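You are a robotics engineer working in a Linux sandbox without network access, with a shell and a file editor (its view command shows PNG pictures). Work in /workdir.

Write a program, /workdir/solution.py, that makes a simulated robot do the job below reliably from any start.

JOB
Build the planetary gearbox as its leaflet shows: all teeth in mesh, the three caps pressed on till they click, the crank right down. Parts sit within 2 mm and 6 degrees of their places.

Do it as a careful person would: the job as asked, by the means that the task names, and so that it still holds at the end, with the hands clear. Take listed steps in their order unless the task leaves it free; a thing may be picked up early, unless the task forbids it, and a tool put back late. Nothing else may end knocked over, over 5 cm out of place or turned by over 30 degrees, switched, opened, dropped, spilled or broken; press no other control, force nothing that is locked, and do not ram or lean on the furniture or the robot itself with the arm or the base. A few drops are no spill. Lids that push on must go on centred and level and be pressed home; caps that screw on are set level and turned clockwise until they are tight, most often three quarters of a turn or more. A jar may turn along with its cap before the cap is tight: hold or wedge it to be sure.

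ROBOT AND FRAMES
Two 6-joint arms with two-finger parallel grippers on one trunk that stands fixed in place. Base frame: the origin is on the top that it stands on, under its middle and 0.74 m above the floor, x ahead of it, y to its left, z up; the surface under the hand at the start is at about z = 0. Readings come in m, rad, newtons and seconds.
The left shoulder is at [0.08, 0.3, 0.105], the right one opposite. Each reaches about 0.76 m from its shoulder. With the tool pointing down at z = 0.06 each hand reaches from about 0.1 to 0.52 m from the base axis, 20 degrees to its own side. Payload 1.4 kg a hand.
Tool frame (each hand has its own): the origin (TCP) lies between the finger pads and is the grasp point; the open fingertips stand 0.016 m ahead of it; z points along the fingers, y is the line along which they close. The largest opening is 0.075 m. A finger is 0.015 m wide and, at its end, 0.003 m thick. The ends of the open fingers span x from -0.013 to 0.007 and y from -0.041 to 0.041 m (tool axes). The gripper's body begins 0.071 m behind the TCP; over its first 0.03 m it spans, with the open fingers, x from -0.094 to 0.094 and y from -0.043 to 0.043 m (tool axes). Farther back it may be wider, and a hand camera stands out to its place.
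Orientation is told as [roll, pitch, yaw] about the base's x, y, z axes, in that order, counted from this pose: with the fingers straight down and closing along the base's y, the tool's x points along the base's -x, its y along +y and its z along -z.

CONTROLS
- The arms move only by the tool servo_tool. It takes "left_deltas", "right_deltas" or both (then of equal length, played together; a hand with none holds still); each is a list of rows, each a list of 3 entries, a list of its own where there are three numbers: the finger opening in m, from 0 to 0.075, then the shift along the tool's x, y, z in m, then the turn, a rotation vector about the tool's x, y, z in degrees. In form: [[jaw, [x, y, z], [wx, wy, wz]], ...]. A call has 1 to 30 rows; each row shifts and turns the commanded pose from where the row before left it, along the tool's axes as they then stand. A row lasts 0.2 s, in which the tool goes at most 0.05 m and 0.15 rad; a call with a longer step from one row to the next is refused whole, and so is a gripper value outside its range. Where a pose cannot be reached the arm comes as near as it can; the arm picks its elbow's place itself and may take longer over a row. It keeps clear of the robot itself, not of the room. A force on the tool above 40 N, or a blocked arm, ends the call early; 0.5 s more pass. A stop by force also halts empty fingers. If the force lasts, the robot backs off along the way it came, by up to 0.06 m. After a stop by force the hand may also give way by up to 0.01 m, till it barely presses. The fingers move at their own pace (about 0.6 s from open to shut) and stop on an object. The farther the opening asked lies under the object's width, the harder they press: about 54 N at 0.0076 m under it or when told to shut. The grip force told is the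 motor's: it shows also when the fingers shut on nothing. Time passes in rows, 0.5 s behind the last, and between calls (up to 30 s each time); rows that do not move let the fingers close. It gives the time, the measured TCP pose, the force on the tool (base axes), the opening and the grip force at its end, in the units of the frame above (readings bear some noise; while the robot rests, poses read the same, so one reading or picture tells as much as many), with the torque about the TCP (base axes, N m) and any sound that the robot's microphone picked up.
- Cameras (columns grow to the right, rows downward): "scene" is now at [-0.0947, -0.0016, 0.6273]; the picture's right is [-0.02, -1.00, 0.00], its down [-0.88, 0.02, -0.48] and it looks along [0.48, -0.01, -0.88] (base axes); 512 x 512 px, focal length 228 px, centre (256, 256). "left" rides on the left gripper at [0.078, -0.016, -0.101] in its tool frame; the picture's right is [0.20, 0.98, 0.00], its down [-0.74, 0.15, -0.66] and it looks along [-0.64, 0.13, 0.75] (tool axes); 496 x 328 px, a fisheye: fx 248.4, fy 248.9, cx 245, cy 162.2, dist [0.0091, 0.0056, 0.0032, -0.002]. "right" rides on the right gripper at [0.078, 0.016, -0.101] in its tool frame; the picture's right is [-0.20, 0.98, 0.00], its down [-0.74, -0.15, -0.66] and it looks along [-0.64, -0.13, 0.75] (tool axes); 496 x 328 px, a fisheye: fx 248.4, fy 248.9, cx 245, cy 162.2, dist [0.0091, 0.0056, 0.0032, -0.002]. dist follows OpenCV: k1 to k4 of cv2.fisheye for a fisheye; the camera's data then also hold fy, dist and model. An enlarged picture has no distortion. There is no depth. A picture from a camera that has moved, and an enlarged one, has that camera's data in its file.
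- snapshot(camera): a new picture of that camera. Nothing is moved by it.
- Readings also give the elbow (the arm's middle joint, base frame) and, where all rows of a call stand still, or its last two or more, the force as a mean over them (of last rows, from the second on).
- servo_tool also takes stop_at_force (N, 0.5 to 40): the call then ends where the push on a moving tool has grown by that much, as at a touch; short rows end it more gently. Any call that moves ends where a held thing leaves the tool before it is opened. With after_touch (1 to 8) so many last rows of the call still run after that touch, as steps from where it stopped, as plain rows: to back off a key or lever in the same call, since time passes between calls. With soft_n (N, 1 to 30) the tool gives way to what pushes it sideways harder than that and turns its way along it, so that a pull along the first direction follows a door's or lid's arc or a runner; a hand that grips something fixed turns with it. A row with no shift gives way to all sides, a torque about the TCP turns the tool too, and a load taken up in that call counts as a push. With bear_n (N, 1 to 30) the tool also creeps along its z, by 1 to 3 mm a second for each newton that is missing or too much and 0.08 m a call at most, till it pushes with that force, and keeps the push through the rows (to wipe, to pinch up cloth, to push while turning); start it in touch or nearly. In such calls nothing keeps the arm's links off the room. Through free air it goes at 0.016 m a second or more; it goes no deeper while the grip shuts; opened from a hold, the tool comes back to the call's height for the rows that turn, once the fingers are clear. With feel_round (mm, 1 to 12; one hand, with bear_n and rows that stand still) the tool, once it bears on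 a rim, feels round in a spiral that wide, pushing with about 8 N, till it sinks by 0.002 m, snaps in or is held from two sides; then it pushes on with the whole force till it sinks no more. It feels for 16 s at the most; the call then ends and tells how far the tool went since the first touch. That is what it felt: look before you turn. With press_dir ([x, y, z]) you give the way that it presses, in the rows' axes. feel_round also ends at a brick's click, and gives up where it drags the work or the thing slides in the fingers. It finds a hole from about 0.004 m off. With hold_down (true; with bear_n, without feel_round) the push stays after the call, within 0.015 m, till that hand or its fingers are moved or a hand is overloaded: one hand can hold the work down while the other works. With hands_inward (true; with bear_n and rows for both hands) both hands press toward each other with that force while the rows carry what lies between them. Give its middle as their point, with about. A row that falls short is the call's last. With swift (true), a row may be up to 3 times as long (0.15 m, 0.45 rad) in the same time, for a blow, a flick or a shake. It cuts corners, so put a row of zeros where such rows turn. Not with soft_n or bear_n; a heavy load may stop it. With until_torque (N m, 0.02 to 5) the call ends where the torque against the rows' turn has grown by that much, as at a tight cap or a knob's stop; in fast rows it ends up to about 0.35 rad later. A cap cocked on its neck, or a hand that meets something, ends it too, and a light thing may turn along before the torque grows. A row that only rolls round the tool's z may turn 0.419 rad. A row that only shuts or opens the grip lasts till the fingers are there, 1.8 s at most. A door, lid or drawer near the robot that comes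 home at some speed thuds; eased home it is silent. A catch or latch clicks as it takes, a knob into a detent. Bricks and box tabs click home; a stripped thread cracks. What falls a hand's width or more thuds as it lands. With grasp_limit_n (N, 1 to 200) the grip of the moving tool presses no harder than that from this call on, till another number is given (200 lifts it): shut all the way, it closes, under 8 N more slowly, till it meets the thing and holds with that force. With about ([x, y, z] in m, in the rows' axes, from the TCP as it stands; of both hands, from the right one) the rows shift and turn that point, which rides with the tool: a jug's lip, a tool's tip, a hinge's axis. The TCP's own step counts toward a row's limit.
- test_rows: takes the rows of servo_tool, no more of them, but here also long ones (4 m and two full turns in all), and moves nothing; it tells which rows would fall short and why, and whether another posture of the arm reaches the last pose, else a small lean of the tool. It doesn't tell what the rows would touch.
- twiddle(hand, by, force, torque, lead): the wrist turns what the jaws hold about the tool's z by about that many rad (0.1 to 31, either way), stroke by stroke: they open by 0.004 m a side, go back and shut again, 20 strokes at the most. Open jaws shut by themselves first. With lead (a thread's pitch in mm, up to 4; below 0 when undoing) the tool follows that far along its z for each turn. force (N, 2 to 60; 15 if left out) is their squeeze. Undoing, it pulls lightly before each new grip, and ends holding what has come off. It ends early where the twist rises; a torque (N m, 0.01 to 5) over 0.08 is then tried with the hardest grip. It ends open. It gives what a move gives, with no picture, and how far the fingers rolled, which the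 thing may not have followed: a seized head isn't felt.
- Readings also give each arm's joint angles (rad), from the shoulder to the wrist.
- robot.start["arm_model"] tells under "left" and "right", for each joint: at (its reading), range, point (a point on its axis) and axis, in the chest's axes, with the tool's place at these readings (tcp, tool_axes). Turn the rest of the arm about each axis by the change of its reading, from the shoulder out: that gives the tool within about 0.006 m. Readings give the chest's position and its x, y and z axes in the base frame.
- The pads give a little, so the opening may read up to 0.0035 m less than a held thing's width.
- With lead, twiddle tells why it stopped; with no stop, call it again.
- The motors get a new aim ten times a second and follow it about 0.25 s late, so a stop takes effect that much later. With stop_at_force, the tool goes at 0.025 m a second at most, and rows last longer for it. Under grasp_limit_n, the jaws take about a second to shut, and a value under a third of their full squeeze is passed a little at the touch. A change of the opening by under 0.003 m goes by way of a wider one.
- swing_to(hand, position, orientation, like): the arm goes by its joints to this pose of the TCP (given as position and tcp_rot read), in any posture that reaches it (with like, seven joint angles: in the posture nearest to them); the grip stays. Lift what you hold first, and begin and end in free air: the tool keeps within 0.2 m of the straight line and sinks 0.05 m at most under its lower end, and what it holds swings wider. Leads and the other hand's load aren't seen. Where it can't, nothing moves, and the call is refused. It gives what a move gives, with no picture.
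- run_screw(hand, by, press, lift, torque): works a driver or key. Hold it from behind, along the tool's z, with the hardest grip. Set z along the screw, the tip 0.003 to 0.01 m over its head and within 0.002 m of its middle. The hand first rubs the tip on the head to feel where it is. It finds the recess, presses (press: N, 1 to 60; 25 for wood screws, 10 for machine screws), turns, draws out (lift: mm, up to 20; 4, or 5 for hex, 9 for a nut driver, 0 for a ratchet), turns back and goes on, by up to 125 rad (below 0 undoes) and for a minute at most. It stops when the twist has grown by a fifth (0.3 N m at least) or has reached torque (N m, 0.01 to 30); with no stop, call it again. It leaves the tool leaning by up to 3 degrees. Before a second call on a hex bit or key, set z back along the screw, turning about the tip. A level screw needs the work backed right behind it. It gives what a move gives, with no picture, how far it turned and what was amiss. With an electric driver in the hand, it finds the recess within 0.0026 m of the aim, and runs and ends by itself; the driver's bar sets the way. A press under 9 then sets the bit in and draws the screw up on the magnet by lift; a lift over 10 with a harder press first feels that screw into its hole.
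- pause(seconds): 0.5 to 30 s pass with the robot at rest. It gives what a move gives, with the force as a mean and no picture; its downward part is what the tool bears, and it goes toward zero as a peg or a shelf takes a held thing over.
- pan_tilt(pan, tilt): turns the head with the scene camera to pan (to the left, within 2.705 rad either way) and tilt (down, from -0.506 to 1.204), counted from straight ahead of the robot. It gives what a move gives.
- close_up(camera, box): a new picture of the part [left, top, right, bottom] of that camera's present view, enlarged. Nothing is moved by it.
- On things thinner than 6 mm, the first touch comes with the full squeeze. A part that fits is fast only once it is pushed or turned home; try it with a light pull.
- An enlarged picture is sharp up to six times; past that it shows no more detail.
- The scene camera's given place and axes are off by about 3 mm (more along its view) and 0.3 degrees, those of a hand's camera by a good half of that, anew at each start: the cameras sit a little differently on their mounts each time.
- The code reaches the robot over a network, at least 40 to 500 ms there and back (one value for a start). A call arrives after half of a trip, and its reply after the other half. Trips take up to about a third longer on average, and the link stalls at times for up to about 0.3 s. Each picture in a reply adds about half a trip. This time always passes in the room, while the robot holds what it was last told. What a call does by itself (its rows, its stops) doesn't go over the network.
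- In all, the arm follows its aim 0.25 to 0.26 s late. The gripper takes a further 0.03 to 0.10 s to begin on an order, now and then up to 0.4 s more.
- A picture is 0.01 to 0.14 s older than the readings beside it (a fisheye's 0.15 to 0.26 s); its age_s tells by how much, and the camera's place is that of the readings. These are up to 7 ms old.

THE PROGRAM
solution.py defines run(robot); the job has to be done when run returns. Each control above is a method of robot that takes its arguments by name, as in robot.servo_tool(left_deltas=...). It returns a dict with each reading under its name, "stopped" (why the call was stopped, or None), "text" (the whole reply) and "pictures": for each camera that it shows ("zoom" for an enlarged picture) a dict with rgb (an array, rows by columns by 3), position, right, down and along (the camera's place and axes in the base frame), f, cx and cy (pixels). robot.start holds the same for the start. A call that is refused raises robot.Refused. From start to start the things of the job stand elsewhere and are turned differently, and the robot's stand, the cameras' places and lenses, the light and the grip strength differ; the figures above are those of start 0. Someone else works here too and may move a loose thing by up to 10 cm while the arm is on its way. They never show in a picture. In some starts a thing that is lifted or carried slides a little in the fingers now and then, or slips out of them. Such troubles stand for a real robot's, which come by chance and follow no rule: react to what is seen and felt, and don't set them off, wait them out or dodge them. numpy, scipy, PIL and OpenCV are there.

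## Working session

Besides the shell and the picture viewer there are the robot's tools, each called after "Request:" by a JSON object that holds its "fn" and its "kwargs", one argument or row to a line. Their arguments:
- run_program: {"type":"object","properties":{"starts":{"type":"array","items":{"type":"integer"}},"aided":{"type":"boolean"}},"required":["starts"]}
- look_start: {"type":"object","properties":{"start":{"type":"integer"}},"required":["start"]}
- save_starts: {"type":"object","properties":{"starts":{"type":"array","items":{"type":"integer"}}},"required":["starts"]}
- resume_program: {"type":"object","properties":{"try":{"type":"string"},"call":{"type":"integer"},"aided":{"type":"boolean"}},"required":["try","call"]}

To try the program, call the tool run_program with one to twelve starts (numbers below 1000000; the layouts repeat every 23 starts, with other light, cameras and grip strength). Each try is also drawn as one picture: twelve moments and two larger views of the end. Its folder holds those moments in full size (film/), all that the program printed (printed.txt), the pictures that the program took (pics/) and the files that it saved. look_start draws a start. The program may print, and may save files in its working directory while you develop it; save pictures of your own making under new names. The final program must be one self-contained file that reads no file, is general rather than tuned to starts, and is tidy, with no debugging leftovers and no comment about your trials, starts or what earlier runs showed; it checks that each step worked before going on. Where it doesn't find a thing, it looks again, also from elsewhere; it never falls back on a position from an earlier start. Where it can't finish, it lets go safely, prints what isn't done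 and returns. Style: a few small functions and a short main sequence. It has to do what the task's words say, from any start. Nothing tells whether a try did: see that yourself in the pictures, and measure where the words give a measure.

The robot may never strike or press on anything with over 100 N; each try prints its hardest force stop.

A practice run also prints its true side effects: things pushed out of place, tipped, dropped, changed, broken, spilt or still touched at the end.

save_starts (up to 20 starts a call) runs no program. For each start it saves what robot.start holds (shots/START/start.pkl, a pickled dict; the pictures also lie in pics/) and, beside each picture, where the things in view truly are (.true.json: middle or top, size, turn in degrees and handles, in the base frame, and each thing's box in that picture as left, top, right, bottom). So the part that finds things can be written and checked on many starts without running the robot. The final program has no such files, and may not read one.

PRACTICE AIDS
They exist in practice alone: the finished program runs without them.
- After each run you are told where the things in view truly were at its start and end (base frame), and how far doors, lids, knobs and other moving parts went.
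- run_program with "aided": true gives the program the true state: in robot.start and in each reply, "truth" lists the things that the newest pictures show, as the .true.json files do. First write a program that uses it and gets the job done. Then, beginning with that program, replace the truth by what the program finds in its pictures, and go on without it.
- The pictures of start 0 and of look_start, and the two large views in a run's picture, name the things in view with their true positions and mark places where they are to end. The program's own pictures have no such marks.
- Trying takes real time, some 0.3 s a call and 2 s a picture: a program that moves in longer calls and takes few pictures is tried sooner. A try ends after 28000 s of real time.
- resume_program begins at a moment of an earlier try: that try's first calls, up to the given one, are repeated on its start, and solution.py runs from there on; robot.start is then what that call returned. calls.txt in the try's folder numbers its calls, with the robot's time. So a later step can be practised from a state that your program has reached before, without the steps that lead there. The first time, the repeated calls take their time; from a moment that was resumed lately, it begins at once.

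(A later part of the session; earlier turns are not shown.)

View /workdir/tmp/a.png

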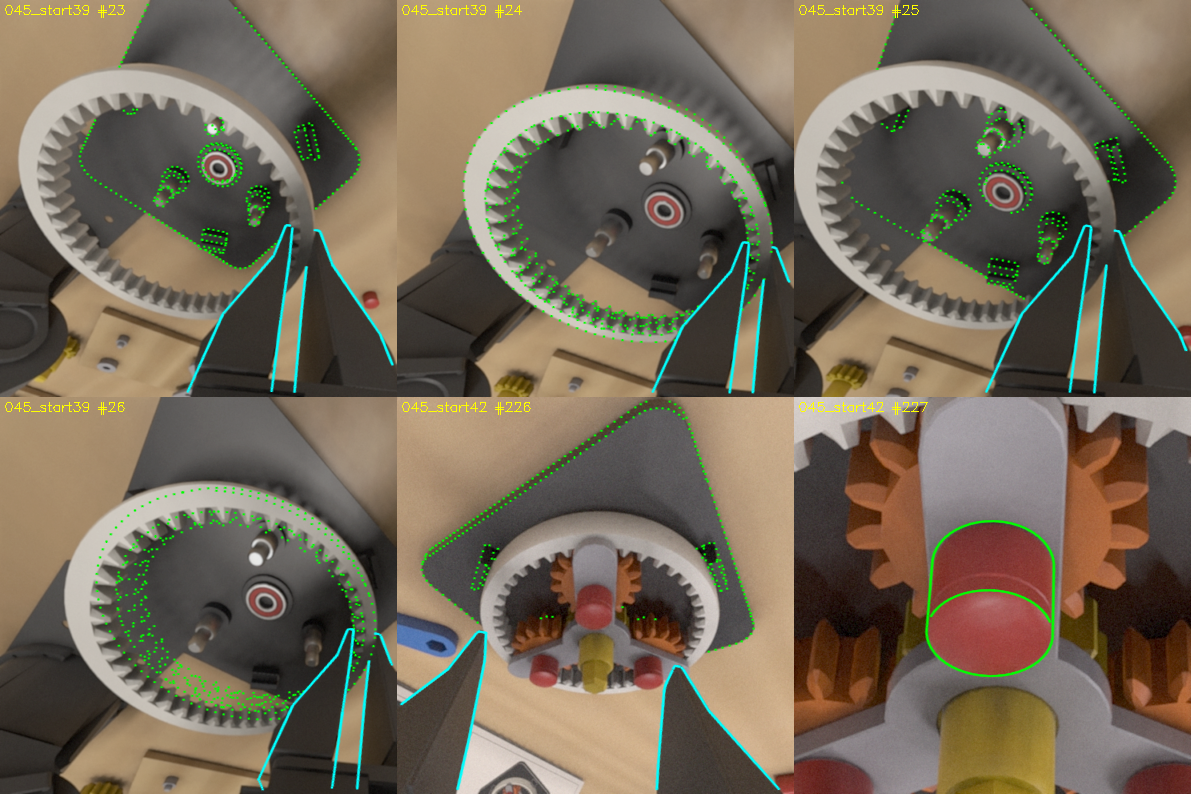

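```bash
cd /workdir && wc -l src/* && cat src/55_arm.py src/60_bench.py src/65_steps.py
```

```text
   86 src/10_geometry.py
  156 src/20_meshes.py
   58 src/25_kinds.py
  104 src/30_vision.py
  112 src/35_find.py
   36 src/50_kinematics.py
  263 src/55_arm.py
  218 src/60_bench.py
   53 src/65_steps.py
  149 src/70_plan.py
  122 src/80_take.py
  161 src/85_place.py
   56 src/90_main.py
 1574 total
# ---------------------------------------------------------------- moving an arm

OPEN, TRAVEL_HEIGHT, UNMOVED = 0.075, 0.105, 0.04
SLIDING_LAG = np.array([4, 10, 8, 4.5, 6, 6]) * 1e-3
STICKING_LAG = np.array([7, 14, 13, 8, 9, 9]) * 1e-3
STIFFNESS = np.array([80, 80, 80, 10, 10, 10])
# What the robot keeps apart: boxes (middle, half sizes) round the right hand's fingertips, fingers, camera, slide and
# wrist, and balls (middle, radius) round its shoulders, their plates and the mast.
HAND_BOXES = MM * np.array([(-6, 0, -9, 10, 4, 11), (-41, 0, -60, 44, 20, 9), (88, 20, -104, 5, 0, 14),
                            (-48, 0, -76, 43, 38, 8), (-77, 0, -159, 21, 34, 37)])
BODY_BALLS = MM * np.vstack([*[(60, y, z, r) for y in (300, -300) for z, r in ((104, 70), (175, 42))],
                             *[(60, y + d, 39, 49) for y in (300, -300) for d in np.linspace(-70, 70, 7)],
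                             (-4, 0, 30, 60), np.linspace((1, 0, 72, 37), (-25, 0, 145, 28), 6),
                             np.linspace((-25, 0, 145, 28), (-160, 0, 425, 85), 8)])


def clearance(tool, width, opening, points):
    """How far the fingers, moving between two openings, and the gripper's body stay from the points."""
    x, y, z = apply(inv(tool), points).T / MM
    front, back, inner, outer = (np.interp(z, FINGER[:, 0], FINGER[:, k]) for k in (1, 2, 3, 4))
    fingers = [x - front, 0.74 * (back - x), width / 2 / MM + inner - abs(y), abs(y) - opening / 2 / MM - outer,
               6 * (z - 15.7)]
    body = [abs(x) - 94, abs(y) - 55, z + 71]
    return np.max(fingers, 0).min(initial=99) * MM, np.max(body, 0).min(initial=99) * MM


def eased(*counts):
    """Shares of a way that begins and ends slowly, in more steps than any of the counts."""
    return np.sin(np.linspace(0, TAU / 4, int(max(1, *counts)) + 2)[1:])**2


class Arm:
    """One arm with its hand camera. It learns the offsets of its foot, of its joints' readings and of their aims."""

    def __init__(self, robot, side):
        self.robot, self.side, self.sign = robot, side, 1 if side == "left" else -1
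        self.foot = self.plate = np.array([0.06, 0.3 * self.sign, 0])
        self.offset, self.bias = np.zeros(6), np.zeros(6)
        self.height, self.clicked, self.cornered = TRAVEL_HEIGHT, False, False
        self.note(robot.start)
        self.aim = self.home = self.q
        self.swaying, self.jaw, self.lens = False, OPEN, robot.start["pictures"][side]
        self.mount, self.cast = inv(self.tool) @ camera_pose(self.lens), colour_cast(self.lens["rgb"], SHADED_WOOD)
        J = self.motion(self.tool[:3, 3]) @ np.eye(6, 9) / np.repeat([7 * MM, 0.05], 3)[:, None]
        self.first_doubt = self.doubt = inv(J.T @ J + np.diag(np.repeat([0.04, 14 * MM], [6, 3])**-2))

    @property
    def tool(self):
        return self.pose(self.q)

    def pose(self, q):
        return forward(self.foot, q + self.offset)

    def note(self, reply):
        angles = np.delete(reply[self.side + "_joint angles"], 2) - (0, 0, 0, 0, TAU / 4, 0)
        self.q = angles * (-self.sign, 1, 1, 1, self.sign, self.sign)
        self.gap, self.reply = reply[self.side + "_finger_gap"], reply
        self.clicked |= any(sound in str(reply.get("heard")) for sound in ("snap", "click"))

    def motion(self, point):
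        return jacobian(self.foot, self.q + self.offset, point)

    def solve(self, tool):
        return backward(self.foot, tool) - self.offset

    def joints(self, tool, pivot=None):
        """Joint readings for a tool pose, with the fingers leaning outward about a pivot if the reach asks for it."""
        axis, about = unit(np.cross(tool[:3, 3] - self.foot, UP)), frame(tool[:3, 3] if pivot is None else pivot)
        for lean in np.arange(0, 45) * DEG:
            q = self.solve(about @ turn(lean * axis) @ inv(about) @ tool)
            if q[2] > LOWEST[2] and q[3] < HIGHEST[3]:
                break
        return q.clip(LOWEST, HIGHEST)

    def lookout(self, tool, height, backing=True):
        """A pose at some height, straight over another or back along its fingers, and clear of the robot's body."""
        way = tool[:3, 2] if backing and norm(tool[:3, 3] - self.foot) > 0.28 else UP
        above = frame(way * max(0, height - tool[2, 3]) / way[2]) @ tool
        best = self.joints(above, tool[:3, 3])
        for aside in np.arange(0.015, 0.13, 0.015):
            if self.room(best, self.jaw) < 0.012:
                others = [self.joints(frame(shift) @ above, tool[:3, 3]) for shift in around((aside, 0, 0), 8)]
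                best = max(best, *others, key=lambda q: self.room(q, self.jaw))
        return self.pose(best)

    def rows(self, path):
        poses = [forward(self.foot, q) for q in path]
        steps = [twist(inv(A) @ B) for A, B in zip(poses, poses[1:])]
        return [[float(self.jaw), s[:3].tolist(), (s[3:] / DEG).tolist()] for s in steps]

    def room(self, q, opening):
        """How far hand and forearm stay from the robot's own body at some joint readings."""
        tool, middles, radii = forward(self.plate, q), BODY_BALLS[:, :3], BODY_BALLS[:, 3]
        gaps = abs(apply(inv(tool), middles)[:, None] * (1, -self.sign, 1) - HAND_BOXES[:, :3]) - HAND_BOXES[:, 3:]
        gaps[:, :2, 1] -= opening / 2
        forearm = self.plate + apply(rz(q[0]), (min(0.3, norm(tool[:3, 3] - self.plate)), 0, 0.28))
        return (np.minimum(norm(gaps.clip(0), axis=2).min(1), norm(middles - forearm, axis=1) - 0.03) - radii).min()

    def play(self, aims):
        """Sends the joints through a series of aims."""
        rows = []
        for a, b in zip([self.aim, *aims], aims):
            quarters = self.rows(np.linspace(a, b, 5))
            longest = max(max(norm(shift) / 0.045, norm(spin) / 8) for _, shift, spin in quarters)
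            rows += self.rows(np.linspace(a, b, int(4 * longest) + 2))
        self.aim, self.swaying = aims[-1], True
        for k in range(0, len(rows), 30):
            self.note(self.robot.servo_tool(**{self.side + "_deltas": rows[k:k + 30]}))
            self.cornered = "out of reach" in self.reply["text"]
            if self.reply["stopped"] or self.cornered:
                self.aim, self.bias = self.q, np.zeros(6)
                raise Trouble(f"the {self.side} arm stopped: {self.reply['stopped'] or 'out of reach'}")

    def follow(self, path, free=True):
        """Goes through a series of joint angles, each joint's aim leading by what its friction holds back."""
        start, path = self.q, np.array(path)
        way = ((path - np.vstack([[start] * 3, path])[:-3]) / 2e-3).clip(-1, 1)
        lag = (way[-1] * (self.aim - self.bias - start)).clip(SLIDING_LAG, STICKING_LAG)
        self.play([*(path + self.bias + way * lag), path[-1] + self.bias + way[-1] * lag])
        if free:
            unexplained = self.aim - self.q - way[-1] * SLIDING_LAG - self.bias
            self.bias = self.bias + 0.2 * unexplained * (abs(self.q - start) > 8e-3)

    def bend(self, *stations):
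        """Goes by the joints through some postures."""
        legs = zip([self.q, *stations], stations)
        self.follow([a + t * (b - a) for a, b in legs for t in eased(norm(b - a) / 0.08)], free=False)

    def move(self, goal, pace=0.015, free=True):
        step = between(self.tool, goal)
        shares = eased(norm(step[:3]) / pace, norm(step[3:]) / 0.1)
        self.follow([self.joints(moved(self.tool, step * t)) for t in shares], free)

    def settle(self, goal, tolerance):
        """Moves to a pose and corrects until the readings are within the tolerance."""
        for _ in range(5):
            self.move(goal)
            if norm(between(self.tool, goal)[:3]) < tolerance:
                break

    def trim_wrist(self, change, tolerance):
        """Turns the wrist's joints by small angles, each with a run-up and again till it lands within its tolerance."""
        target, way = self.q + np.r_[0, 0, 0, change], np.r_[0, 0, 0, np.sign(change)]
        lead = way * SLIDING_LAG
        for _ in range(4):
            off = abs(target - self.q) > np.r_[1, 1, 1, tolerance]
            if not (off * way).any():
                break
            back = -way * (STICKING_LAG + 8e-3)
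            self.play([target + self.bias + off * d for d in (back, back, 0, lead, lead)])
            lead = lead + 0.5 * off * (target - self.q)

    def dip(self, point, depth):
        """Lowers a point of the tool by the shoulder alone, so that friction keeps the other joints where they are."""
        change = -depth / self.motion(point)[2, 1] * np.eye(6)[1]
        self.follow([self.q + t * change for t in eased(depth / (2 * MM))], free=False)

    def nudge(self, point, shift):
        """Shifts a point of the tool sideways by the wrist alone."""
        change = np.r_[0, 0, 0, solve(self.motion(point)[:2, 3:5], shift), 0]
        self.follow([self.q + t * change for t in eased(3)], free=False)

    def bear(self, point, force, wiggle=0.0):
        """Presses straight down at a point of the tool, rocking the wrist if asked, and eases off again."""
        rest, give = self.q + self.bias, -force * self.motion(point)[2] / STIFFNESS
        rocking = np.array([(0, 0, 0, np.sin(a), np.cos(a), 2 * np.sin(0.7 * a)) for a in range(18 if wiggle else 2)])
        self.play([rest + t * give for t in eased(force / 4)] + list(rest + give + wiggle * rocking))
        note("bear", np.zeros(6), self)
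        self.play([self.q + self.bias + (1 - t) * (self.aim - self.bias - self.q) for t in eased(force / 8)])

    def get_clear(self):
        """Leaves a place too near the robot's body by a single stride, since short steps from there are not made."""
        strides = [frame(shift) @ self.tool for shift in around((0.02, 0, 0.025), 8)]
        self.aim, self.cornered = max(map(self.joints, strides), key=lambda q: self.room(q, self.jaw)), False
        self.note(self.robot.servo_tool(**{self.side + "_deltas": self.rows([self.q, self.aim])}))
        if self.reply["stopped"] or "out of reach" in self.reply["text"]:
            self.aim = self.q

    def rise(self):
        if self.cornered:
            self.get_clear()
        if self.tool[2, 3] < self.height - 0.01:
            self.move(self.lookout(self.tool, self.height, backing=False))

    def polar(self, tool):
        """Bearing, distance and height of a pose from the foot, with the hand's lean and spin."""
        x, y, z = tool[:3, 3] - self.foot
        hand = rz(-np.arctan2(y, x)) @ tool @ FINGERS_DOWN
        return np.r_[np.arctan2(y, x), np.hypot(x, y), z, twist(hand @ rz(-yaw(hand)))[3:], yaw(hand)]

    def route(self, stations):
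        """Joint angles along a way through some polar poses."""
        paces = (0.1, 0.03, 0.03, 0.1, 0.1, 0.1, 0.1)
        way = [a + t * (b - a) for a, b in zip(stations, stations[1:]) for t in eased(*abs(b - a) / paces)]
        poses = [rz(w[0]) @ frame((w[1], 0, w[2])) @ turn(w[3:6]) @ rz(w[6]) for w in way]
        return [self.joints(frame(self.foot) @ T @ FINGERS_DOWN) for T in poses]

    def detours(self, first, last):
        """Stations between two polar poses at which the arm is drawn in, if need be farther from the mast."""
        for inward in (np.pi, 1.2, 0.9, 0.6):
            a, b = (np.r_[-self.sign * min(inward, -self.sign * w[0]), w[1:]] for w in (first, last))
            for reach in (0.2, 0.25, 0.3, 0.16):
                yield [a, *[np.r_[w[0], reach - 0.2 * min(0, w[4]), w[2:]] for w in (a, b)], b]

    def sweep(self, goal, obstacles):
        """Swings round the foot to a pose, by the first of several ways that is clear; drawn in if it is far."""
        first, last, options = self.polar(self.tool), self.polar(goal), []
        for stations in [[]] * int(abs(last[0] - first[0]) < 0.7) + list(self.detours(first, last)):
            path = self.route([first, *stations, last])
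            room = np.array([(self.room(q, self.jaw), *clearance(self.pose(q), 0, self.jaw, obstacles)) for q in path])
            options.append((np.square((room[[0, -1]].min(0, initial=0.02) - room).clip(0)).sum(), path))
            if options[-1][0] == 0:
                break
        self.follow(min(options, key=lambda option: option[0])[1])

    def set_jaw(self, opening):
        self.jaw = np.clip(opening, 0, OPEN)
        self.play([self.q + self.bias] * 3)

    def picture(self, points, margin):
        """An enlarged picture of the points from the hand camera."""
        seen = apply(inv(self.tool @ self.mount), points)
        angle = np.arctan2(norm(seen[:, :2], axis=1), seen[:, 2])[:, None]
        uv = self.lens["f"] * angle * unit(seen[:, :2]) + (self.lens["cx"], self.lens["cy"])
        limit = np.array(self.lens["rgb"].shape[1::-1])
        low, high = uv.min(0).clip(0, limit), uv.max(0).clip(0, limit)
        half = np.clip(max(high - low) / 2 + self.lens["f"] * margin / norm(seen.mean(0)), 38, 125)
        middle = ((low + high) / 2).clip(half, limit - half)
        if self.swaying:
            self.note(self.robot.pause(seconds=0.5))
            self.swaying = False
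        box = np.r_[middle - half, middle + half].tolist()
        return self.robot.close_up(camera=self.side, box=box)["pictures"]["zoom"]

    def look(self, points, margin):
        return View(self.picture(points, margin), self.tool @ self.mount, self.cast)

    def fingers(self):
        return finger_mesh(self.gap), self.tool

    def find_own_fingers(self):
        """Corrects the camera's place on the hand by where it sees the fingers."""
        mesh, tool = self.fingers()
        view = self.look(apply(tool, mesh.vertices[mesh.vertices[:, 2] > -0.02]), 12 * MM)
        found = fit(mesh, slide(mesh, tool, view, (), 8 * MM), [view], (), (14, 8, 5, 3, 2), np.repeat([3e-3, 3e-4], 3))
        if found.score > 0.4:
            self.mount = inv(found.pose) @ view.pose
        return found.score > 0.4

    def learn_from(self, part):
        """Learns the arm's offsets from an anchored part just seen, and gives its pose as corrected by them."""
        in_hand = inv(self.tool) @ part.pose
        miss = np.r_[part.anchor - part.pose[:3, 3], np.cross(part.pose[:3, 2], UP)[:2]]
        aside, height = 8 * MM if norm(miss[:2]) < UNMOVED else 1, 8 * MM if part.anchor[2] > 5 * MM else MM
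        noise = np.diag(np.repeat([aside, height, 0.35 * MM / part.kind.radius], [2, 1, 2])**2)
        H, self.doubt = np.c_[self.motion(part.pose[:3, 3]), np.eye(6, 3)][:5], self.doubt + 0.03 * self.first_doubt
        trust = inv(H @ self.doubt @ H.T + noise)
        if miss @ trust @ miss < 50:
            gain = self.doubt @ H.T @ trust
            self.offset, self.foot = self.offset + gain[:6] @ miss, self.foot + gain[6:] @ miss
            self.doubt = 0.97 * (self.doubt - gain @ H @ self.doubt)
        return self.tool @ in_hand

# ---------------------------------------------------------------- what is known of the bench

DRAWN_IN, REARED = np.array([0, -0.05, 1.85, 1.35, 0, 0]), np.array([0, -0.6, 1.6, 0.7, 0, 0])
ABOVE_LEAFLETS = 0.3
SHOULDER_OUTLINE = np.vstack([around((0.055, 0, 0.15), 12), *[(x, y, 0) for x in (-0.04, 0.04) for y in (-0.1, 0.1)]])
CLOSE_FIT = NEAR_REACHES, np.repeat([0.005, 0.025], 3)
WIDE_FIT = FAR_REACHES, np.repeat([0.02, 0.1], 3)
SPIN_FIT = (8, 5, 3, 2), (0.002, 0.002, 0.002, 0.01, 0.01, 0.2)
NUDGES = [about(a * DEG) for a in (8, -8, 20, -20) for about in (ry, rz, rx)]
SWINGS = [ry(side * a * DEG) for a in range(32, 100, 12) for side in (1, -1)]


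class Bench:
    """The arms, the base with the parts fitted so far, the loose parts, and what else is in the way."""

    def __init__(self, robot):
        self.robot, self.arms = robot, [Arm(robot, "left"), Arm(robot, "right")]
        self.base, self.fitted, self.loose, self.pegs, self.tried, self.sought = None, [], [], [], [], []
        self.clutter, self.leaflets, self.vacant = np.zeros((0, 3)), np.ones(TABLE_SIZE, bool), None
        self.hold, self.setbacks = None, 0

    def assembly(self):
        return [self.base, *self.fitted]

    def gears(self, kind):
        return [part for part in self.fitted if part.kind is kind]

    def obstacles(self, but=None):
        parts = [part for part in self.assembly() + self.loose if part and part is not but]
        return np.vstack([self.clutter, *[part.points for part in parts]])

    def travel(self, arm, tool):
        """Brings an arm above a pose, round whatever is tall."""
        points = self.obstacles()
        if arm.tool[2, 3] > ABOVE_LEAFLETS:
            arm.bend(REARED, DRAWN_IN)
        arm.rise()
        arm.sweep(arm.lookout(tool, arm.height), points[points[:, 2] > 0.065])

    def park(self, arm, variant=0):
        """Takes an arm out of the way: reared over its foot, turned round up there, or back where it began.
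        One that still holds a part is only drawn in."""
        if arm.tool[2, 3] < ABOVE_LEAFLETS:
            self.travel(arm, arm.pose(DRAWN_IN))
        if self.hold and self.hold.arm is arm:
            if not self.hold.is_lost():
                return
            self.hold = None
        q = (REARED, np.array([2.3 * arm.sign, 0.1, 0.6, 1.45, 0, 0]), arm.home)[variant % 3]
        if q is arm.home:
            self.travel(arm, arm.pose(q))
        elif norm(q - arm.q) > 0.2:
            arm.bend(REARED, q)

    def approach(self, arm, tool):
        self.park(self.arms[arm is self.arms[0]])
        self.travel(arm, tool)

    def panorama(self):
        """The table as the scene camera sees it, put together from enlarged tiles."""
        whole = self.robot.start["pictures"]["scene"]
        view, size = View(whole, camera_pose(whole)), len(whole["rgb"])
        uv = view.project(frame(), np.mgrid[-0.04:0.58:0.02, -0.72:0.56:0.02, 0:1].reshape(3, -1).T)
        rgb = np.zeros((4 * size, 4 * size, 3), np.uint8)
        for i, j in np.unique(uv[view.covers(uv)] * 4 // size, axis=0).astype(int) * size:
            box = [int(v) // 4 for v in (i, j, i + size, j + size)]
            tile = self.robot.close_up(camera="scene", box=box)["pictures"]["zoom"]
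            rgb[j:j + size, i:i + size] = tile["rgb"]
            whole = dict(tile, rgb=rgb, cx=tile["cx"] + i, cy=tile["cy"] + j)
        return View(whole, camera_pose(whole), colour_cast(rgb))

    def survey(self, wanted):
        """Parks the arms, in one way after another, till the scene camera shows the base and the next part."""
        for k in range(3):
            for arm in sorted(self.arms, key=lambda arm: arm.tool[2, 3]):
                self.park(arm, self.setbacks // 3 + k)
            with suppress(Trouble):
                self.read(Plan(self.panorama()), wanted)
                if self.hold or self.nearest(wanted[0]):
                    return
        raise Trouble(f"the base and a {wanted[0].name} are not both to be seen")

    def find_base(self, plan):
        """Finds the base in the scene: by its colour while it is bare, later near where it was."""
        found = [f.pose for f in find(BASE, plan) if f.score > 0.82 or not self.base]
        if found:
            self.base = self.base or Part(BASE, found[0])
            self.put_base(found[0])
        elif self.base:
            self.follow_base(self.arms[0], plan.view, 0.11)
        else:
            raise Trouble("the base is not to be seen")

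    def read(self, plan, wanted):
        """Takes in the base and, unless a loaded arm is in the picture, the wanted parts and the clutter."""
        self.find_base(plan)
        base, untouched = self.base.pose, not self.sought and not self.fitted
        self.base.anchor = base[:3, 3] * (1, 1, 0)
        self.put_base(frame(self.base.anchor) @ rz(yaw(base)))
        if self.hold:
            return
        self.loose = []
        for kind in dict.fromkeys(wanted):
            found = [f.pose for f in find(kind, plan, floor=kind.peg) if f.score > 0.65 - 0.04 * self.setbacks]
            parts = [Part(kind, raised(pose, -base[2, 3])) for pose in found]
            for part in parts if untouched else ():
                lay_flat(part, plan.view)
            parts = [part for part in parts if self.is_new(part, plan.view)]
            self.loose += sorted(parts, key=self.visits)[:wanted.count(kind)]
        self.pegs += [part.middle for part in self.loose if untouched and part.kind.peg]
        self.map_clutter(plan)

    def visits(self, part):
        """How often a hand has set out for this spot in the present step."""
        return sum(norm((part.middle - spot)[:2]) < 0.02 for spot in self.sought)

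    def nearest(self, kind):
        """The loose part of a kind that is nearest to the base, if any is known."""
        parts = [part for part in self.loose if part.kind is kind]
        return min(parts, key=lambda part: self.visits(part) // 2 + norm(part.middle - self.base.middle), default=None)

    def is_new(self, part, view, but=None):
        """Whether a part that a view shows belongs to this job and is not just a known one of the same colour."""
        twins = [o for o in self.fitted + self.loose if o.kind.colour == part.kind.colour and o.kind is not RING]
        ray = unit(part.middle - view.pose[:3, 3])
        apart = [norm(np.cross(ray, part.middle - twin.middle)) > 0.011 for twin in twins if twin is not but]
        return all(apart) and norm(part.middle - self.base.middle) < 0.56

    def unknown_things(self, plan):
        """The cells of a plan that show neither wood nor a known part."""
        other, eye = np.uint8(plan.seen & ~plan.masks["wood"]), plan.view.pose[:3, 3]
        for part in self.assembly() + self.loose:
            blank(other, shadow(part.points, eye))
        other = cv2.morphologyEx(other, cv2.MORPH_OPEN, np.ones((5, 5)))
        return cv2.morphologyEx(other, cv2.MORPH_CLOSE, np.ones((9, 9)))

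    def map_clutter(self, plan):
        """Takes unknown things for obstacles. Those that reach out of the picture ahead are leaflets, which rise from
        their edges; the others may stand on wood and so be nearer than they seem."""
        other, eye = self.unknown_things(plan), plan.view.pose[:3, 3]
        self.vacant = cv2.distanceTransform(np.uint8(plan.seen & (other == 0)), cv2.DIST_L2, 5) * MM
        ahead = np.pad(other | ~plan.seen, 1, constant_values=1)
        ahead[:cells_at((0.2, 0))[0]] = 0
        self.leaflets &= cv2.floodFill(ahead, None, (0, len(other) + 1), 2)[1][1:-1, 1:-1] * plan.seen == 2
        for arm in self.arms:
            blank(other, shadow(arm.plate + SHOULDER_OUTLINE, eye))
        nearer = cv2.getRotationMatrix2D(cells_at(eye[:2])[::-1].tolist(), 0, 1 - 0.03 / eye[2])
        other |= cv2.warpAffine(other * ~self.leaflets, nearer, TABLE_SIZE[::-1])
        heights = np.where(self.leaflets, 2.0 * np.cumsum(self.leaflets, 0), 45 * other)[::4, ::4] * MM
        self.clutter = np.c_[np.argwhere(heights) * 4 * MM + TABLE_CORNER, heights[heights > 0].clip(0, 0.27)]

    def put_base(self, pose):
        change = pose @ inv(self.base.pose)
        for part in self.assembly():
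            part.pose = change @ part.pose

    def screens(self, arm, part, also=()):
        """What may hide a part from a hand camera."""
        near = self.assembly() if norm(part.middle - self.base.middle) < 0.2 else []
        return [arm.fingers()] + [(other.kind.mesh, other.pose) for other in [*also, *near] if other is not part]

    def track(self, arm, part, view, within, also=()):
        """Where a part is in a view, given that it is about where it was or has swung between the fingertips."""
        mesh, screens, held = part.kind.mesh, self.screens(arm, part, also), self.hold and self.hold.part is part
        pivot = arm.tool @ FINGERTIPS if held else frame(part.middle, arm.tool[:3, :3])
        best = Fit(part.pose, 0.0, 0.0)
        for k, turned in enumerate([frame()] * 3 + NUDGES + (SWINGS if held else [])):
            guess = slide(mesh, pivot @ turned @ inv(pivot) @ part.pose, view, screens, within) if k else part.pose
            for spin in np.arange(0, 0.9 * part.kind.period, part.kind.pitch):
                pose, score, length = fit(mesh, guess @ rz(spin), [view], screens, *(WIDE_FIT if k > 1 else CLOSE_FIT))
                score -= min(0.12, 0.3 * tilt(inv(part.pose) @ pose)) + 0.02 * (k > 1)
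                best = max(best, Fit(pose, score, length), key=lambda f: (f.score - 0.35) * f.length**0.4)
            if k > 1 and best.score > 0.62:
                break
        if best.score < 0.43:
            raise Trouble(f"the {part.kind.name} is not where it was")
        return best.pose

    def follow_base(self, arm, view, within, also=()):
        """Finds the base anew in a view: roughly by the bodies of all that is assembled, then by its own edges."""
        before, screens = self.base.pose, [arm.fingers(), *[(part.kind.mesh, part.pose) for part in also]]
        lofts = [apply(inv(before) @ part.pose, part.kind.mesh.lofts[0]) for part in self.fitted]
        bodies, best = Mesh(BASE.mesh.lofts + lofts), Fit(before, 0.45, 0.0)
        for k, spin in enumerate(np.array([0, 0, 6, -6, 12, -12, 3, -3, 20, -20]) * DEG):
            guess = slide(bodies, before @ rz(spin), view, screens, within, level=True)
            self.put_base(fit(bodies, guess, [view], screens, *WIDE_FIT).pose if k or within > 0.01 else guess)
            found = fit(BASE.mesh, self.base.pose, [view], self.screens(arm, self.base, also), *CLOSE_FIT)
            best = max(best, found, key=lambda f: f.score)
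            if k and best.score > 0.68:
                break
        self.put_base(best.pose)
        if not best.length:
            raise Trouble("the base is not where it was")

    def see_base(self, arm, within, also):
        self.follow_base(arm, arm.look(self.base.points, max(5 * MM, within / 2)), within, also)
        self.put_base(arm.learn_from(self.base))

    def see_fitted(self, arm, kind, also):
        """Measures how the fitted gears of a kind are turned now."""
        view = arm.look(np.vstack([gear.points for gear in self.gears(kind)]), 5 * MM)
        for gear in self.gears(kind):
            screens, best = self.screens(arm, gear, also), Fit(gear.pose, 0.45, 0.0)
            for spin in kind.spins(10 * DEG):
                found = fit(kind.mesh, gear.pose @ rz(spin), [view], screens, *SPIN_FIT)
                if found.length > 100 and found.score > best.score + 0.04 * bool(spin):
                    best = found
            gear.pose = best.pose


def lay_flat(part, view):
    """Sets a part that the scene camera saw about level exactly onto the table or its peg."""
    kind, eye = part.kind, view.pose[:3, 3]
    if tilt(part.pose) < 6 * DEG or kind is CAP:
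        floor = kind.peg if part.pose[2, 3] > kind.peg / 2 else 0.0
        middle = eye + (part.middle - eye) * (floor + kind.middle[2] - eye[2]) / (part.middle[2] - eye[2])
        part.pose = frame(middle) @ rz(yaw(part.pose)) @ frame(-kind.middle)
        part.anchor = part.pose[:3, 3]
# ---------------------------------------------------------------- the leaflet's steps

POSTS = [frame(apply(rz(TAU / 4 + k * TAU / 3), (33.75 * MM, 0, 0))) for k in range(3)]


def bearing_of(pose):
    return np.arctan2(pose[1, 3], pose[0, 3])


class Step:
    """One part to fit, at a height on the base (mm). Its gates are the heights above that at which it enters
    something, each with how well it has to be aimed; it is let go at a height, or pressed with some forces (N)."""

    def __init__(self, kind, height, gates, let_go=0.0, post=frame(), presses=()):
        self.kind, self.seat, self.let_go, self.presses = kind, raised(post, height * MM), let_go * MM, presses
        self.gates, self.entry = np.array(gates) * MM, gates[0][0] * MM
        self.meets = {PLANET: RING, SUN: PLANET, CRANK: SUN}.get(kind)

    def places(self, bench):
        """All poses in which the part sits right: its teeth in the gaps of those already fitted, and the sun's
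        hexagon and the crank pointing at a post, so that a cap keeps the crank from drooping."""
        def fitted(kind):
            return [inv(bench.base.pose) @ part.pose for part in bench.gears(kind)]

        seat, count = self.seat, self.kind.repeats or 24
        if self.kind is PLANET:
            ring = fitted(RING)[0]
            outward = bearing_of(seat - ring)
            seat = seat @ rz(outward + (42 * (yaw(ring) - outward) + np.pi) / 15)
        elif self.kind is SUN:
            phases = [27 * bearing_of(planet) - 15 * yaw(planet) for planet in fitted(PLANET)]
            seat, count = seat @ rz(TAU / 4 + np.angle(np.exp(1j * np.array(phases)).sum()) / 12), 6
        elif self.kind is CRANK:
            sun = fitted(SUN)[0]
            top, past_post = apply(sun, 0.05 * UP) * (1, 1, 0), wrap(yaw(sun) - TAU / 4, TAU / 6)
            seat, count = frame(top) @ seat @ rz(TAU / 4 + past_post), 3
        return [bench.base.pose @ seat @ rz(k * TAU / count) for k in range(count)]

    def nearest_place(self, bench, pose):
        return min(self.places(bench), key=lambda place: abs(yaw(inv(place) @ pose)))

    def miss(self, bench, part):
        return twist(inv(self.nearest_place(bench, part.pose)) @ part.pose)


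SUN_STEP = Step(SUN, 9.4, [(14.2, 0.5)])
STEPS = [Step(BEARING, 8.7, [(3, 0.35)]),
         Step(RING, 16.2, [(5.9, 0.7)]),
         *[Step(PLANET, 16.4, [(28.6, 1.6), (14.2, 0.6)], 7.1, post) for post in POSTS],
         SUN_STEP,
         Step(CARRIER, 31.4, [(32, 2), (20, 0.6)], 0.5),
         *[Step(CAP, 36.6, [(8.6, 0.5)], 0, post, (17, 22, 28, 34)) for post in POSTS],
         Step(CRANK, 51.5, [(12, 0.6)], presses=(8,))]
```

```bash
cd /workdir && cat src/70_plan.py src/80_take.py
```

```text
# ---------------------------------------------------------------- choosing an arm and a grasp

Grasp = namedtuple("Grasp", "pose width cost")
Move = namedtuple("Move", "cost arm grasp goal", defaults=[None] * 3)
SPREAD, RELEASE, CRAMPED = 12 * MM, 6 * MM, 100
JOINT_MARGIN = np.array([0.05, 0.05, 0.15, 0.03, 0.1, 0.15])
LEANS = np.arange(-50, 51, 2) * DEG
BODY_CORNERS = np.array([(x, y, -71) for x in (-94, 94) for y in (-45, 45)]) * MM


def grasps(part):
    """Tool poses, in a part's axes, that hold it with the hand coming from above and clear of what it lies on."""
    floor = bottom(part.pose, part.kind.points)
    for point, heading, depth, width, spare in part.kind.holds:
        upright = frame(point * MM) @ rz(heading)
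        if abs((part.pose @ upright)[2, 1]) > 0.35:
            continue
        beside = part.kind.points[abs(apply(inv(upright), part.kind.points)[:, 1]) > (width / 2 + 2) * MM]
        for lean in np.arange(-180, 180, 10 if tilt(part.pose) < 1 else 5) * DEG:
            tip = np.array([1 - 3 * np.sin(2 * lean), 0, 15.7 - depth + min(2.5, depth) * abs(np.sin(2 * lean))]) * MM
            pose = upright @ ry(lean) @ FINGERS_DOWN @ frame(-tip)
            if (part.pose @ pose)[2, 2] < -0.7 and bottom(part.pose @ pose, BODY_CORNERS) > floor + 0.016:
                hidden = apply(inv(pose), part.kind.middle)[0] < -0.024
                slant = np.sin(min(abs(lean), TAU / 4)) / depth
                fouled = np.clip(-clearance(pose, width * MM, width * MM + SPREAD, beside)[0] / MM, 0, 3)
                yield Grasp(pose, width * MM, 100 * slant**2 + 2 * hidden + 10 * fouled + CRAMPED * spare)


def strain(arm, tool, width, opening, obstacles, span=(0, 0.012)):
    """How awkward it is to work between two heights over a tool pose; infinite if joints or obstacles forbid it."""
    low, high = (arm.solve(raised(tool, height)) for height in span)
    leeway = (np.array([low - LOWEST, high - LOWEST, HIGHEST - low, HIGHEST - high]) / JOINT_MARGIN).min()
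    if leeway < -1:
        return np.inf
    room = min(arm.room(low, opening), arm.room(high, opening))
    fingers, body = clearance(tool, width, opening, obstacles)
    body = min(body, bottom(tool, BODY_CORNERS) - 3 * MM)
    if fingers < -5 * MM or body < 0 or room < -0.02:
        return np.inf
    beside = clearance(raised(tool, 2 * MM), width, opening, obstacles)[0]
    tight = np.array([3 - beside / (2.5 * MM), 2 - body / 0.015, 6 - room / (5 * MM)]).clip(0)
    posture = 4 * max(0, 0.9 - high[2]) + (low[5] / 1.8)**4 + 2 * (1 - tool[2, 2]**2) + 20 * tool[2, 1]**2
    return posture + tight @ tight + CRAMPED * (leeway < 1 or fingers < 0 or body < 6 * MM or room < 5 * MM)


def nearby(points, pose):
    return points[norm(points[:, :2] - pose[:2, 3], axis=1) < 0.11 + points[:, 2].clip(0, 0.15)]


def ways_to_take(bench, part, obstacles, inertia=1):
    """Moves that take a part, the best first; cramped ones only if there are no others. Those like one that failed
    rank lower, and count as cramped if two did."""
    points, moves = nearby(obstacles, part.pose), []
    failed = [(arm, T) for arm, T in bench.tried if norm(T[:3, 3] - part.middle) < part.kind.radius + 0.03]
    for grasp in grasps(part):
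        if grasp.cost >= CRAMPED and any(move.cost < CRAMPED for move in moves):
            break
        tool = part.pose @ grasp.pose
        for arm in bench.arms:
            cost = grasp.cost + strain(arm, tool, grasp.width, grasp.width + SPREAD, points)
            if cost < np.inf:
                alike = [norm(T - tool) < 0.5 for other, T in failed if other is arm]
                shunned = len(alike) + (4, CRAMPED / 2)[int(sum(alike) > 1)] * sum(alike)
                way = inertia * min(0.7, norm((arm.tool - tool)[:2] * (0.4, 0.4, 0, 4)))
                moves.append(Move(cost + shunned * (1 + cost / 20) + way, arm, grasp))
    return sorted([move for move in moves if move.cost < CRAMPED] or moves, key=lambda move: move.cost)


def direct_move(bench, ways, step, obstacles, limit=CRAMPED):
    """The best of some ways to hold a part in which it can be put in its place, if there is one."""
    goals, best, known = step.places(bench), Move(limit), {}
    points, span = nearby(obstacles, goals[0]), (-0.035 * bool(step.presses), step.entry - step.let_go + 3 * MM)
    for cost, arm, grasp, _ in ways:
        for goal in goals if cost < best.cost else ():
            tool = raised(goal, step.let_go + MM) @ grasp.pose
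            key = arm, tuple(np.round(tool[:3], 2).flat)
            if key not in known:
                known[key] = 1.5 * strain(arm, tool, grasp.width, grasp.width + RELEASE, points, span)
            if cost + known[key] < best.cost:
                best = Move(cost + known[key], arm, grasp, goal)
    return best if best.arm else None


def vacant_spots(bench, part, arm):
    """Free places on the table for a part, within reach of this arm and of the one nearest to the base."""
    free = bench.vacant[::20, ::20] - part.kind.radius
    cells, free = np.argwhere(free > 0.012) * 20 * MM + TABLE_CORNER, free[free > 0.012]
    room = KDTree(bench.obstacles(part)[:, :2]).query(cells)[0] - part.kind.radius
    for peg in bench.pegs:
        room = np.minimum(room, norm(cells - peg[:2], axis=1) - 0.1 - part.kind.radius)
    fitter = min(bench.arms, key=lambda a: abs(norm(a.foot - bench.base.middle) - 0.3))
    cost = 0.2 * norm(cells - part.middle[:2], axis=1) + 2 * (0.04 - room).clip(0) + (0.1 - free).clip(0)
    cost += sum((abs(norm(cells - a.foot[:2], axis=1) - 0.3) - 0.08).clip(0) for a in (arm, fitter))
    return [cells[k] for k in np.argsort(cost) if room[k] > 0.01 and cells[k, 0] > 0.14][:16:2]


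def ways_to_right(part, takes):
    """Ways to take a part, each with an attitude that the hand can lean it to without meeting the table, and from
    which it falls upright or, if it is upside down, at least onto its side."""
    ways, tools = [], np.array([ry(lean) @ FINGERS_DOWN for lean in LEANS])
    for move in takes:
        poses = tools @ inv(move.grasp.pose)
        room = np.array([bottom(T, BODY_CORNERS) - bottom(pose, part.kind.points) for T, pose in zip(tools, poses)])
        amiss = abs(np.array([tilt(T) for T in poses]) - part.kind.rest_tilt) / DEG
        best = np.argmin(amiss + 0.6 * (LEANS / (40 * DEG))**10 + CRAMPED * (room < 0.01))
        if amiss[best] < (10 if part.kind.rest_tilt else 35) or tilt(part.pose) > 135 * DEG:
            ways.append((move._replace(cost=move.cost + amiss[best]), poses[best]))
    return sorted(ways, key=lambda way: way[0].cost)


def laid_down(kind, move, attitude, where, obstacles):
    """A move that ends with the part resting on the table in some attitude."""
    foot = np.r_[apply(attitude, kind.middle)[:2], bottom(attitude, kind.mesh.vertices)]
    goal, width = where @ frame(-foot) @ attitude, move.grasp.width
    cost = strain(move.arm, goal @ move.grasp.pose, width, width + SPREAD, obstacles)
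    return move._replace(goal=goal, cost=move.cost + cost)


def detour_move(bench, part, takes, step):
    """The best way to put a part down elsewhere, or more upright, so that it can be taken anew."""
    kind, points, moves = part.kind, bench.obstacles(part), []
    righting = ways_to_right(part, takes)
    ways = righting or [(move, part.pose) for move in takes]
    for arm in bench.arms:
        own = [way for way in ways if way[0].arm is arm][:4]
        for spot in vacant_spots(bench, part, arm) if own else ():
            near = nearby(points, frame((*spot, 0)))
            for where in (frame((*spot, 0)) @ rz(k * TAU / 12) for k in range(12)):
                moves.append(min((laid_down(kind, *way, where, near) for way in own), key=lambda move: move.cost))
    moves = sorted((move for move in moves if move.cost < np.inf), key=lambda move: move.cost)
    if not moves:
        raise Trouble(f"no way to take the {kind.name}")

    def whole_cost(move):
        after = Part(kind, move.goal)
        anew = ways_to_take(bench, after, points)
        if righting:
            sequels = [direct_move(bench, anew[:8], step, points)]
        else:
            sequels = [sequel for sequel, _ in ways_to_right(after, anew)]
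        return move.cost + min([CRAMPED] + [sequel.cost for sequel in sequels if sequel])

    return min((moves[k] for k in np.unique(np.geomspace(1, len(moves), 30).astype(int)) - 1), key=whole_cost)


def best_move(bench, part, step, inertia):
    points = bench.obstacles(part)
    takes = ways_to_take(bench, part, points, inertia)
    return direct_move(bench, takes, step, points) or detour_move(bench, part, takes, step)
# ---------------------------------------------------------------- taking a part

STEADY = 12 * DEG


def spot(bench, arm, part):
    """Finds a loose part under the hand."""
    for margin in (0.025, 0.12):
        plan = Plan(arm.look(part.points, margin))
        fits = find(part.kind, plan, bench.screens(arm, part), part.points[:, 2].min())
        found = [new for new in (Part(part.kind, f.pose) for f in fits) if bench.is_new(new, plan.view, part)]
        if found:
            new = min(found, key=lambda new: norm(new.middle - part.middle))
            part.anchor = part.anchor if norm(new.middle - part.middle) < UNMOVED else None
            part.pose = new.pose
            if part.anchor is not None:
                part.pose = arm.learn_from(part)
            return
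    raise Trouble(f"the {part.kind.name} is gone")


def go_to(bench, part, step):
    """Brings the best arm above a part and gives the move, planned on what its hand camera sees."""
    arm = None
    bench.sought.append(part.middle)
    for inertia in (1, 1, 4, 12, 30):
        move = best_move(bench, part, step, inertia)
        tool = part.pose @ move.grasp.pose
        way = between(move.arm.tool, move.arm.lookout(tool, TRAVEL_HEIGHT))
        if move.arm is arm and norm(way[:2]) < 0.04 and abs(way[5]) < 0.6:
            return move
        arm, move.arm.jaw, move.arm.height = move.arm, OPEN, TRAVEL_HEIGHT
        bench.tried.append((arm, tool))
        bench.approach(arm, tool)
        spot(bench, arm, part)
        bench.tried.pop()
    bench.tried.append((arm, tool))
    raise Trouble(f"no hand gets above the {part.kind.name}")


def take(bench, arm, part, grasp):
    """Steers the open fingers round a part and grips it."""
    arm.jaw, planned, target = grasp.width + SPREAD, part.pose, part.pose @ grasp.pose
    bench.tried.append((arm, target))
    above = part.points[:, 2].max() - target[2, 3] + 0.022
    for height, tolerance in ((above, 2.5 * MM), (0, max(0.9 * MM, 0.05 * part.kind.radius))):
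        for _ in range(4):
            arm.settle(raised(target, height), 0.7 * tolerance)
            if arm.tool[2, 3] > target[2, 3] + height + 8 * MM:
                raise Trouble(f"the hand does not get down to the {part.kind.name}")
            part.pose = bench.track(arm, part, arm.look(part.points, 8 * MM), 8 * MM)
            if tilt(inv(planned) @ part.pose) > STEADY:
                raise Trouble(f"the {part.kind.name} has tipped")
            target = part.pose @ rz(yaw(inv(part.pose) @ planned)) @ grasp.pose
            note("reach", twist(inv(target) @ arm.tool), arm)
            if norm(between(arm.tool, raised(target, height))[:3]) < min(1.3 * tolerance, height + 1.3 * MM):
                break
    bench.loose.remove(part)
    bench.hold, part.anchor, arm.clicked = Hold(bench, arm, part, grasp, inv(target) @ part.pose), None, False
    arm.set_jaw(grasp.width - 8 * MM)
    bench.hold.check()


class Hold:
    """A part in a hand, with the number of tries left to fit it from this grip.
    It is carried so high that it stays clear of the assembly even if it swings down between the fingertips."""

    def __init__(self, bench, arm, part, grasp, in_hand):
        self.bench, self.arm, self.part, self.width, self.in_hand = bench, arm, part, grasp.width, in_hand
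        self.tries = 2 if grasp.cost < CRAMPED else 0
        overhang = norm(apply(inv(FINGERTIPS) @ in_hand, part.kind.points)[:, ::2], axis=1).max()
        arm.height = max(TRAVEL_HEIGHT, 0.082 + overhang)

    def lift(self):
        self.arm.move(raised(self.arm.tool, 0.014), 4 * MM, free=False)
        self.arm.rise()
        self.check()

    def is_lost(self):
        return self.arm.gap < self.width - 5.5 * MM

    def check(self):
        self.part.pose = self.arm.tool @ self.in_hand
        if self.is_lost():
            raise Trouble(f"the {self.part.kind.name} is not in the hand")

    @property
    def point(self):
        return (self.arm.tool @ self.in_hand)[:3, 3]

    def ways(self):
        return [Move(0, self.arm, Grasp(inv(self.in_hand), self.width, 0))]

    def tool_for(self, pose):
        return pose @ inv(self.in_hand)

    def miss(self, place):
        """Shift and turn of the part from a place on the base."""
        return twist(inv(self.bench.base.pose @ place) @ self.part.pose)

    def see_part(self, swing=TAU):
        """Measures the part in the hand, where it may have swung by some angle at most."""
        arm, part, before = self.arm, self.part, self.in_hand
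        self.check()
        seen = self.bench.track(arm, part, arm.look(part.points, 10 * MM), 6 * MM)
        spin = yaw(inv(part.pose) @ seen)
        part.pose = seen @ rz(wrap(spin, part.kind.pitch) - spin)
        self.in_hand = inv(arm.tool) @ part.pose
        if tilt(inv(before) @ self.in_hand) > swing:
            raise Trouble(f"the {part.kind.name} has swung in the fingers")

    def see_both(self, within=6 * MM):
        """Measures the part in the hand and the base under it."""
        self.see_part(STEADY)
        self.bench.see_base(self.arm, within, [self.part])
        self.check()

    def let_go(self, opening):
        self.bench.hold = None
        self.bench.loose.append(self.part)
        self.arm.set_jaw(self.width + opening)
        self.arm.move(raised(self.arm.tool, 0.012), 5 * MM, free=False)
```

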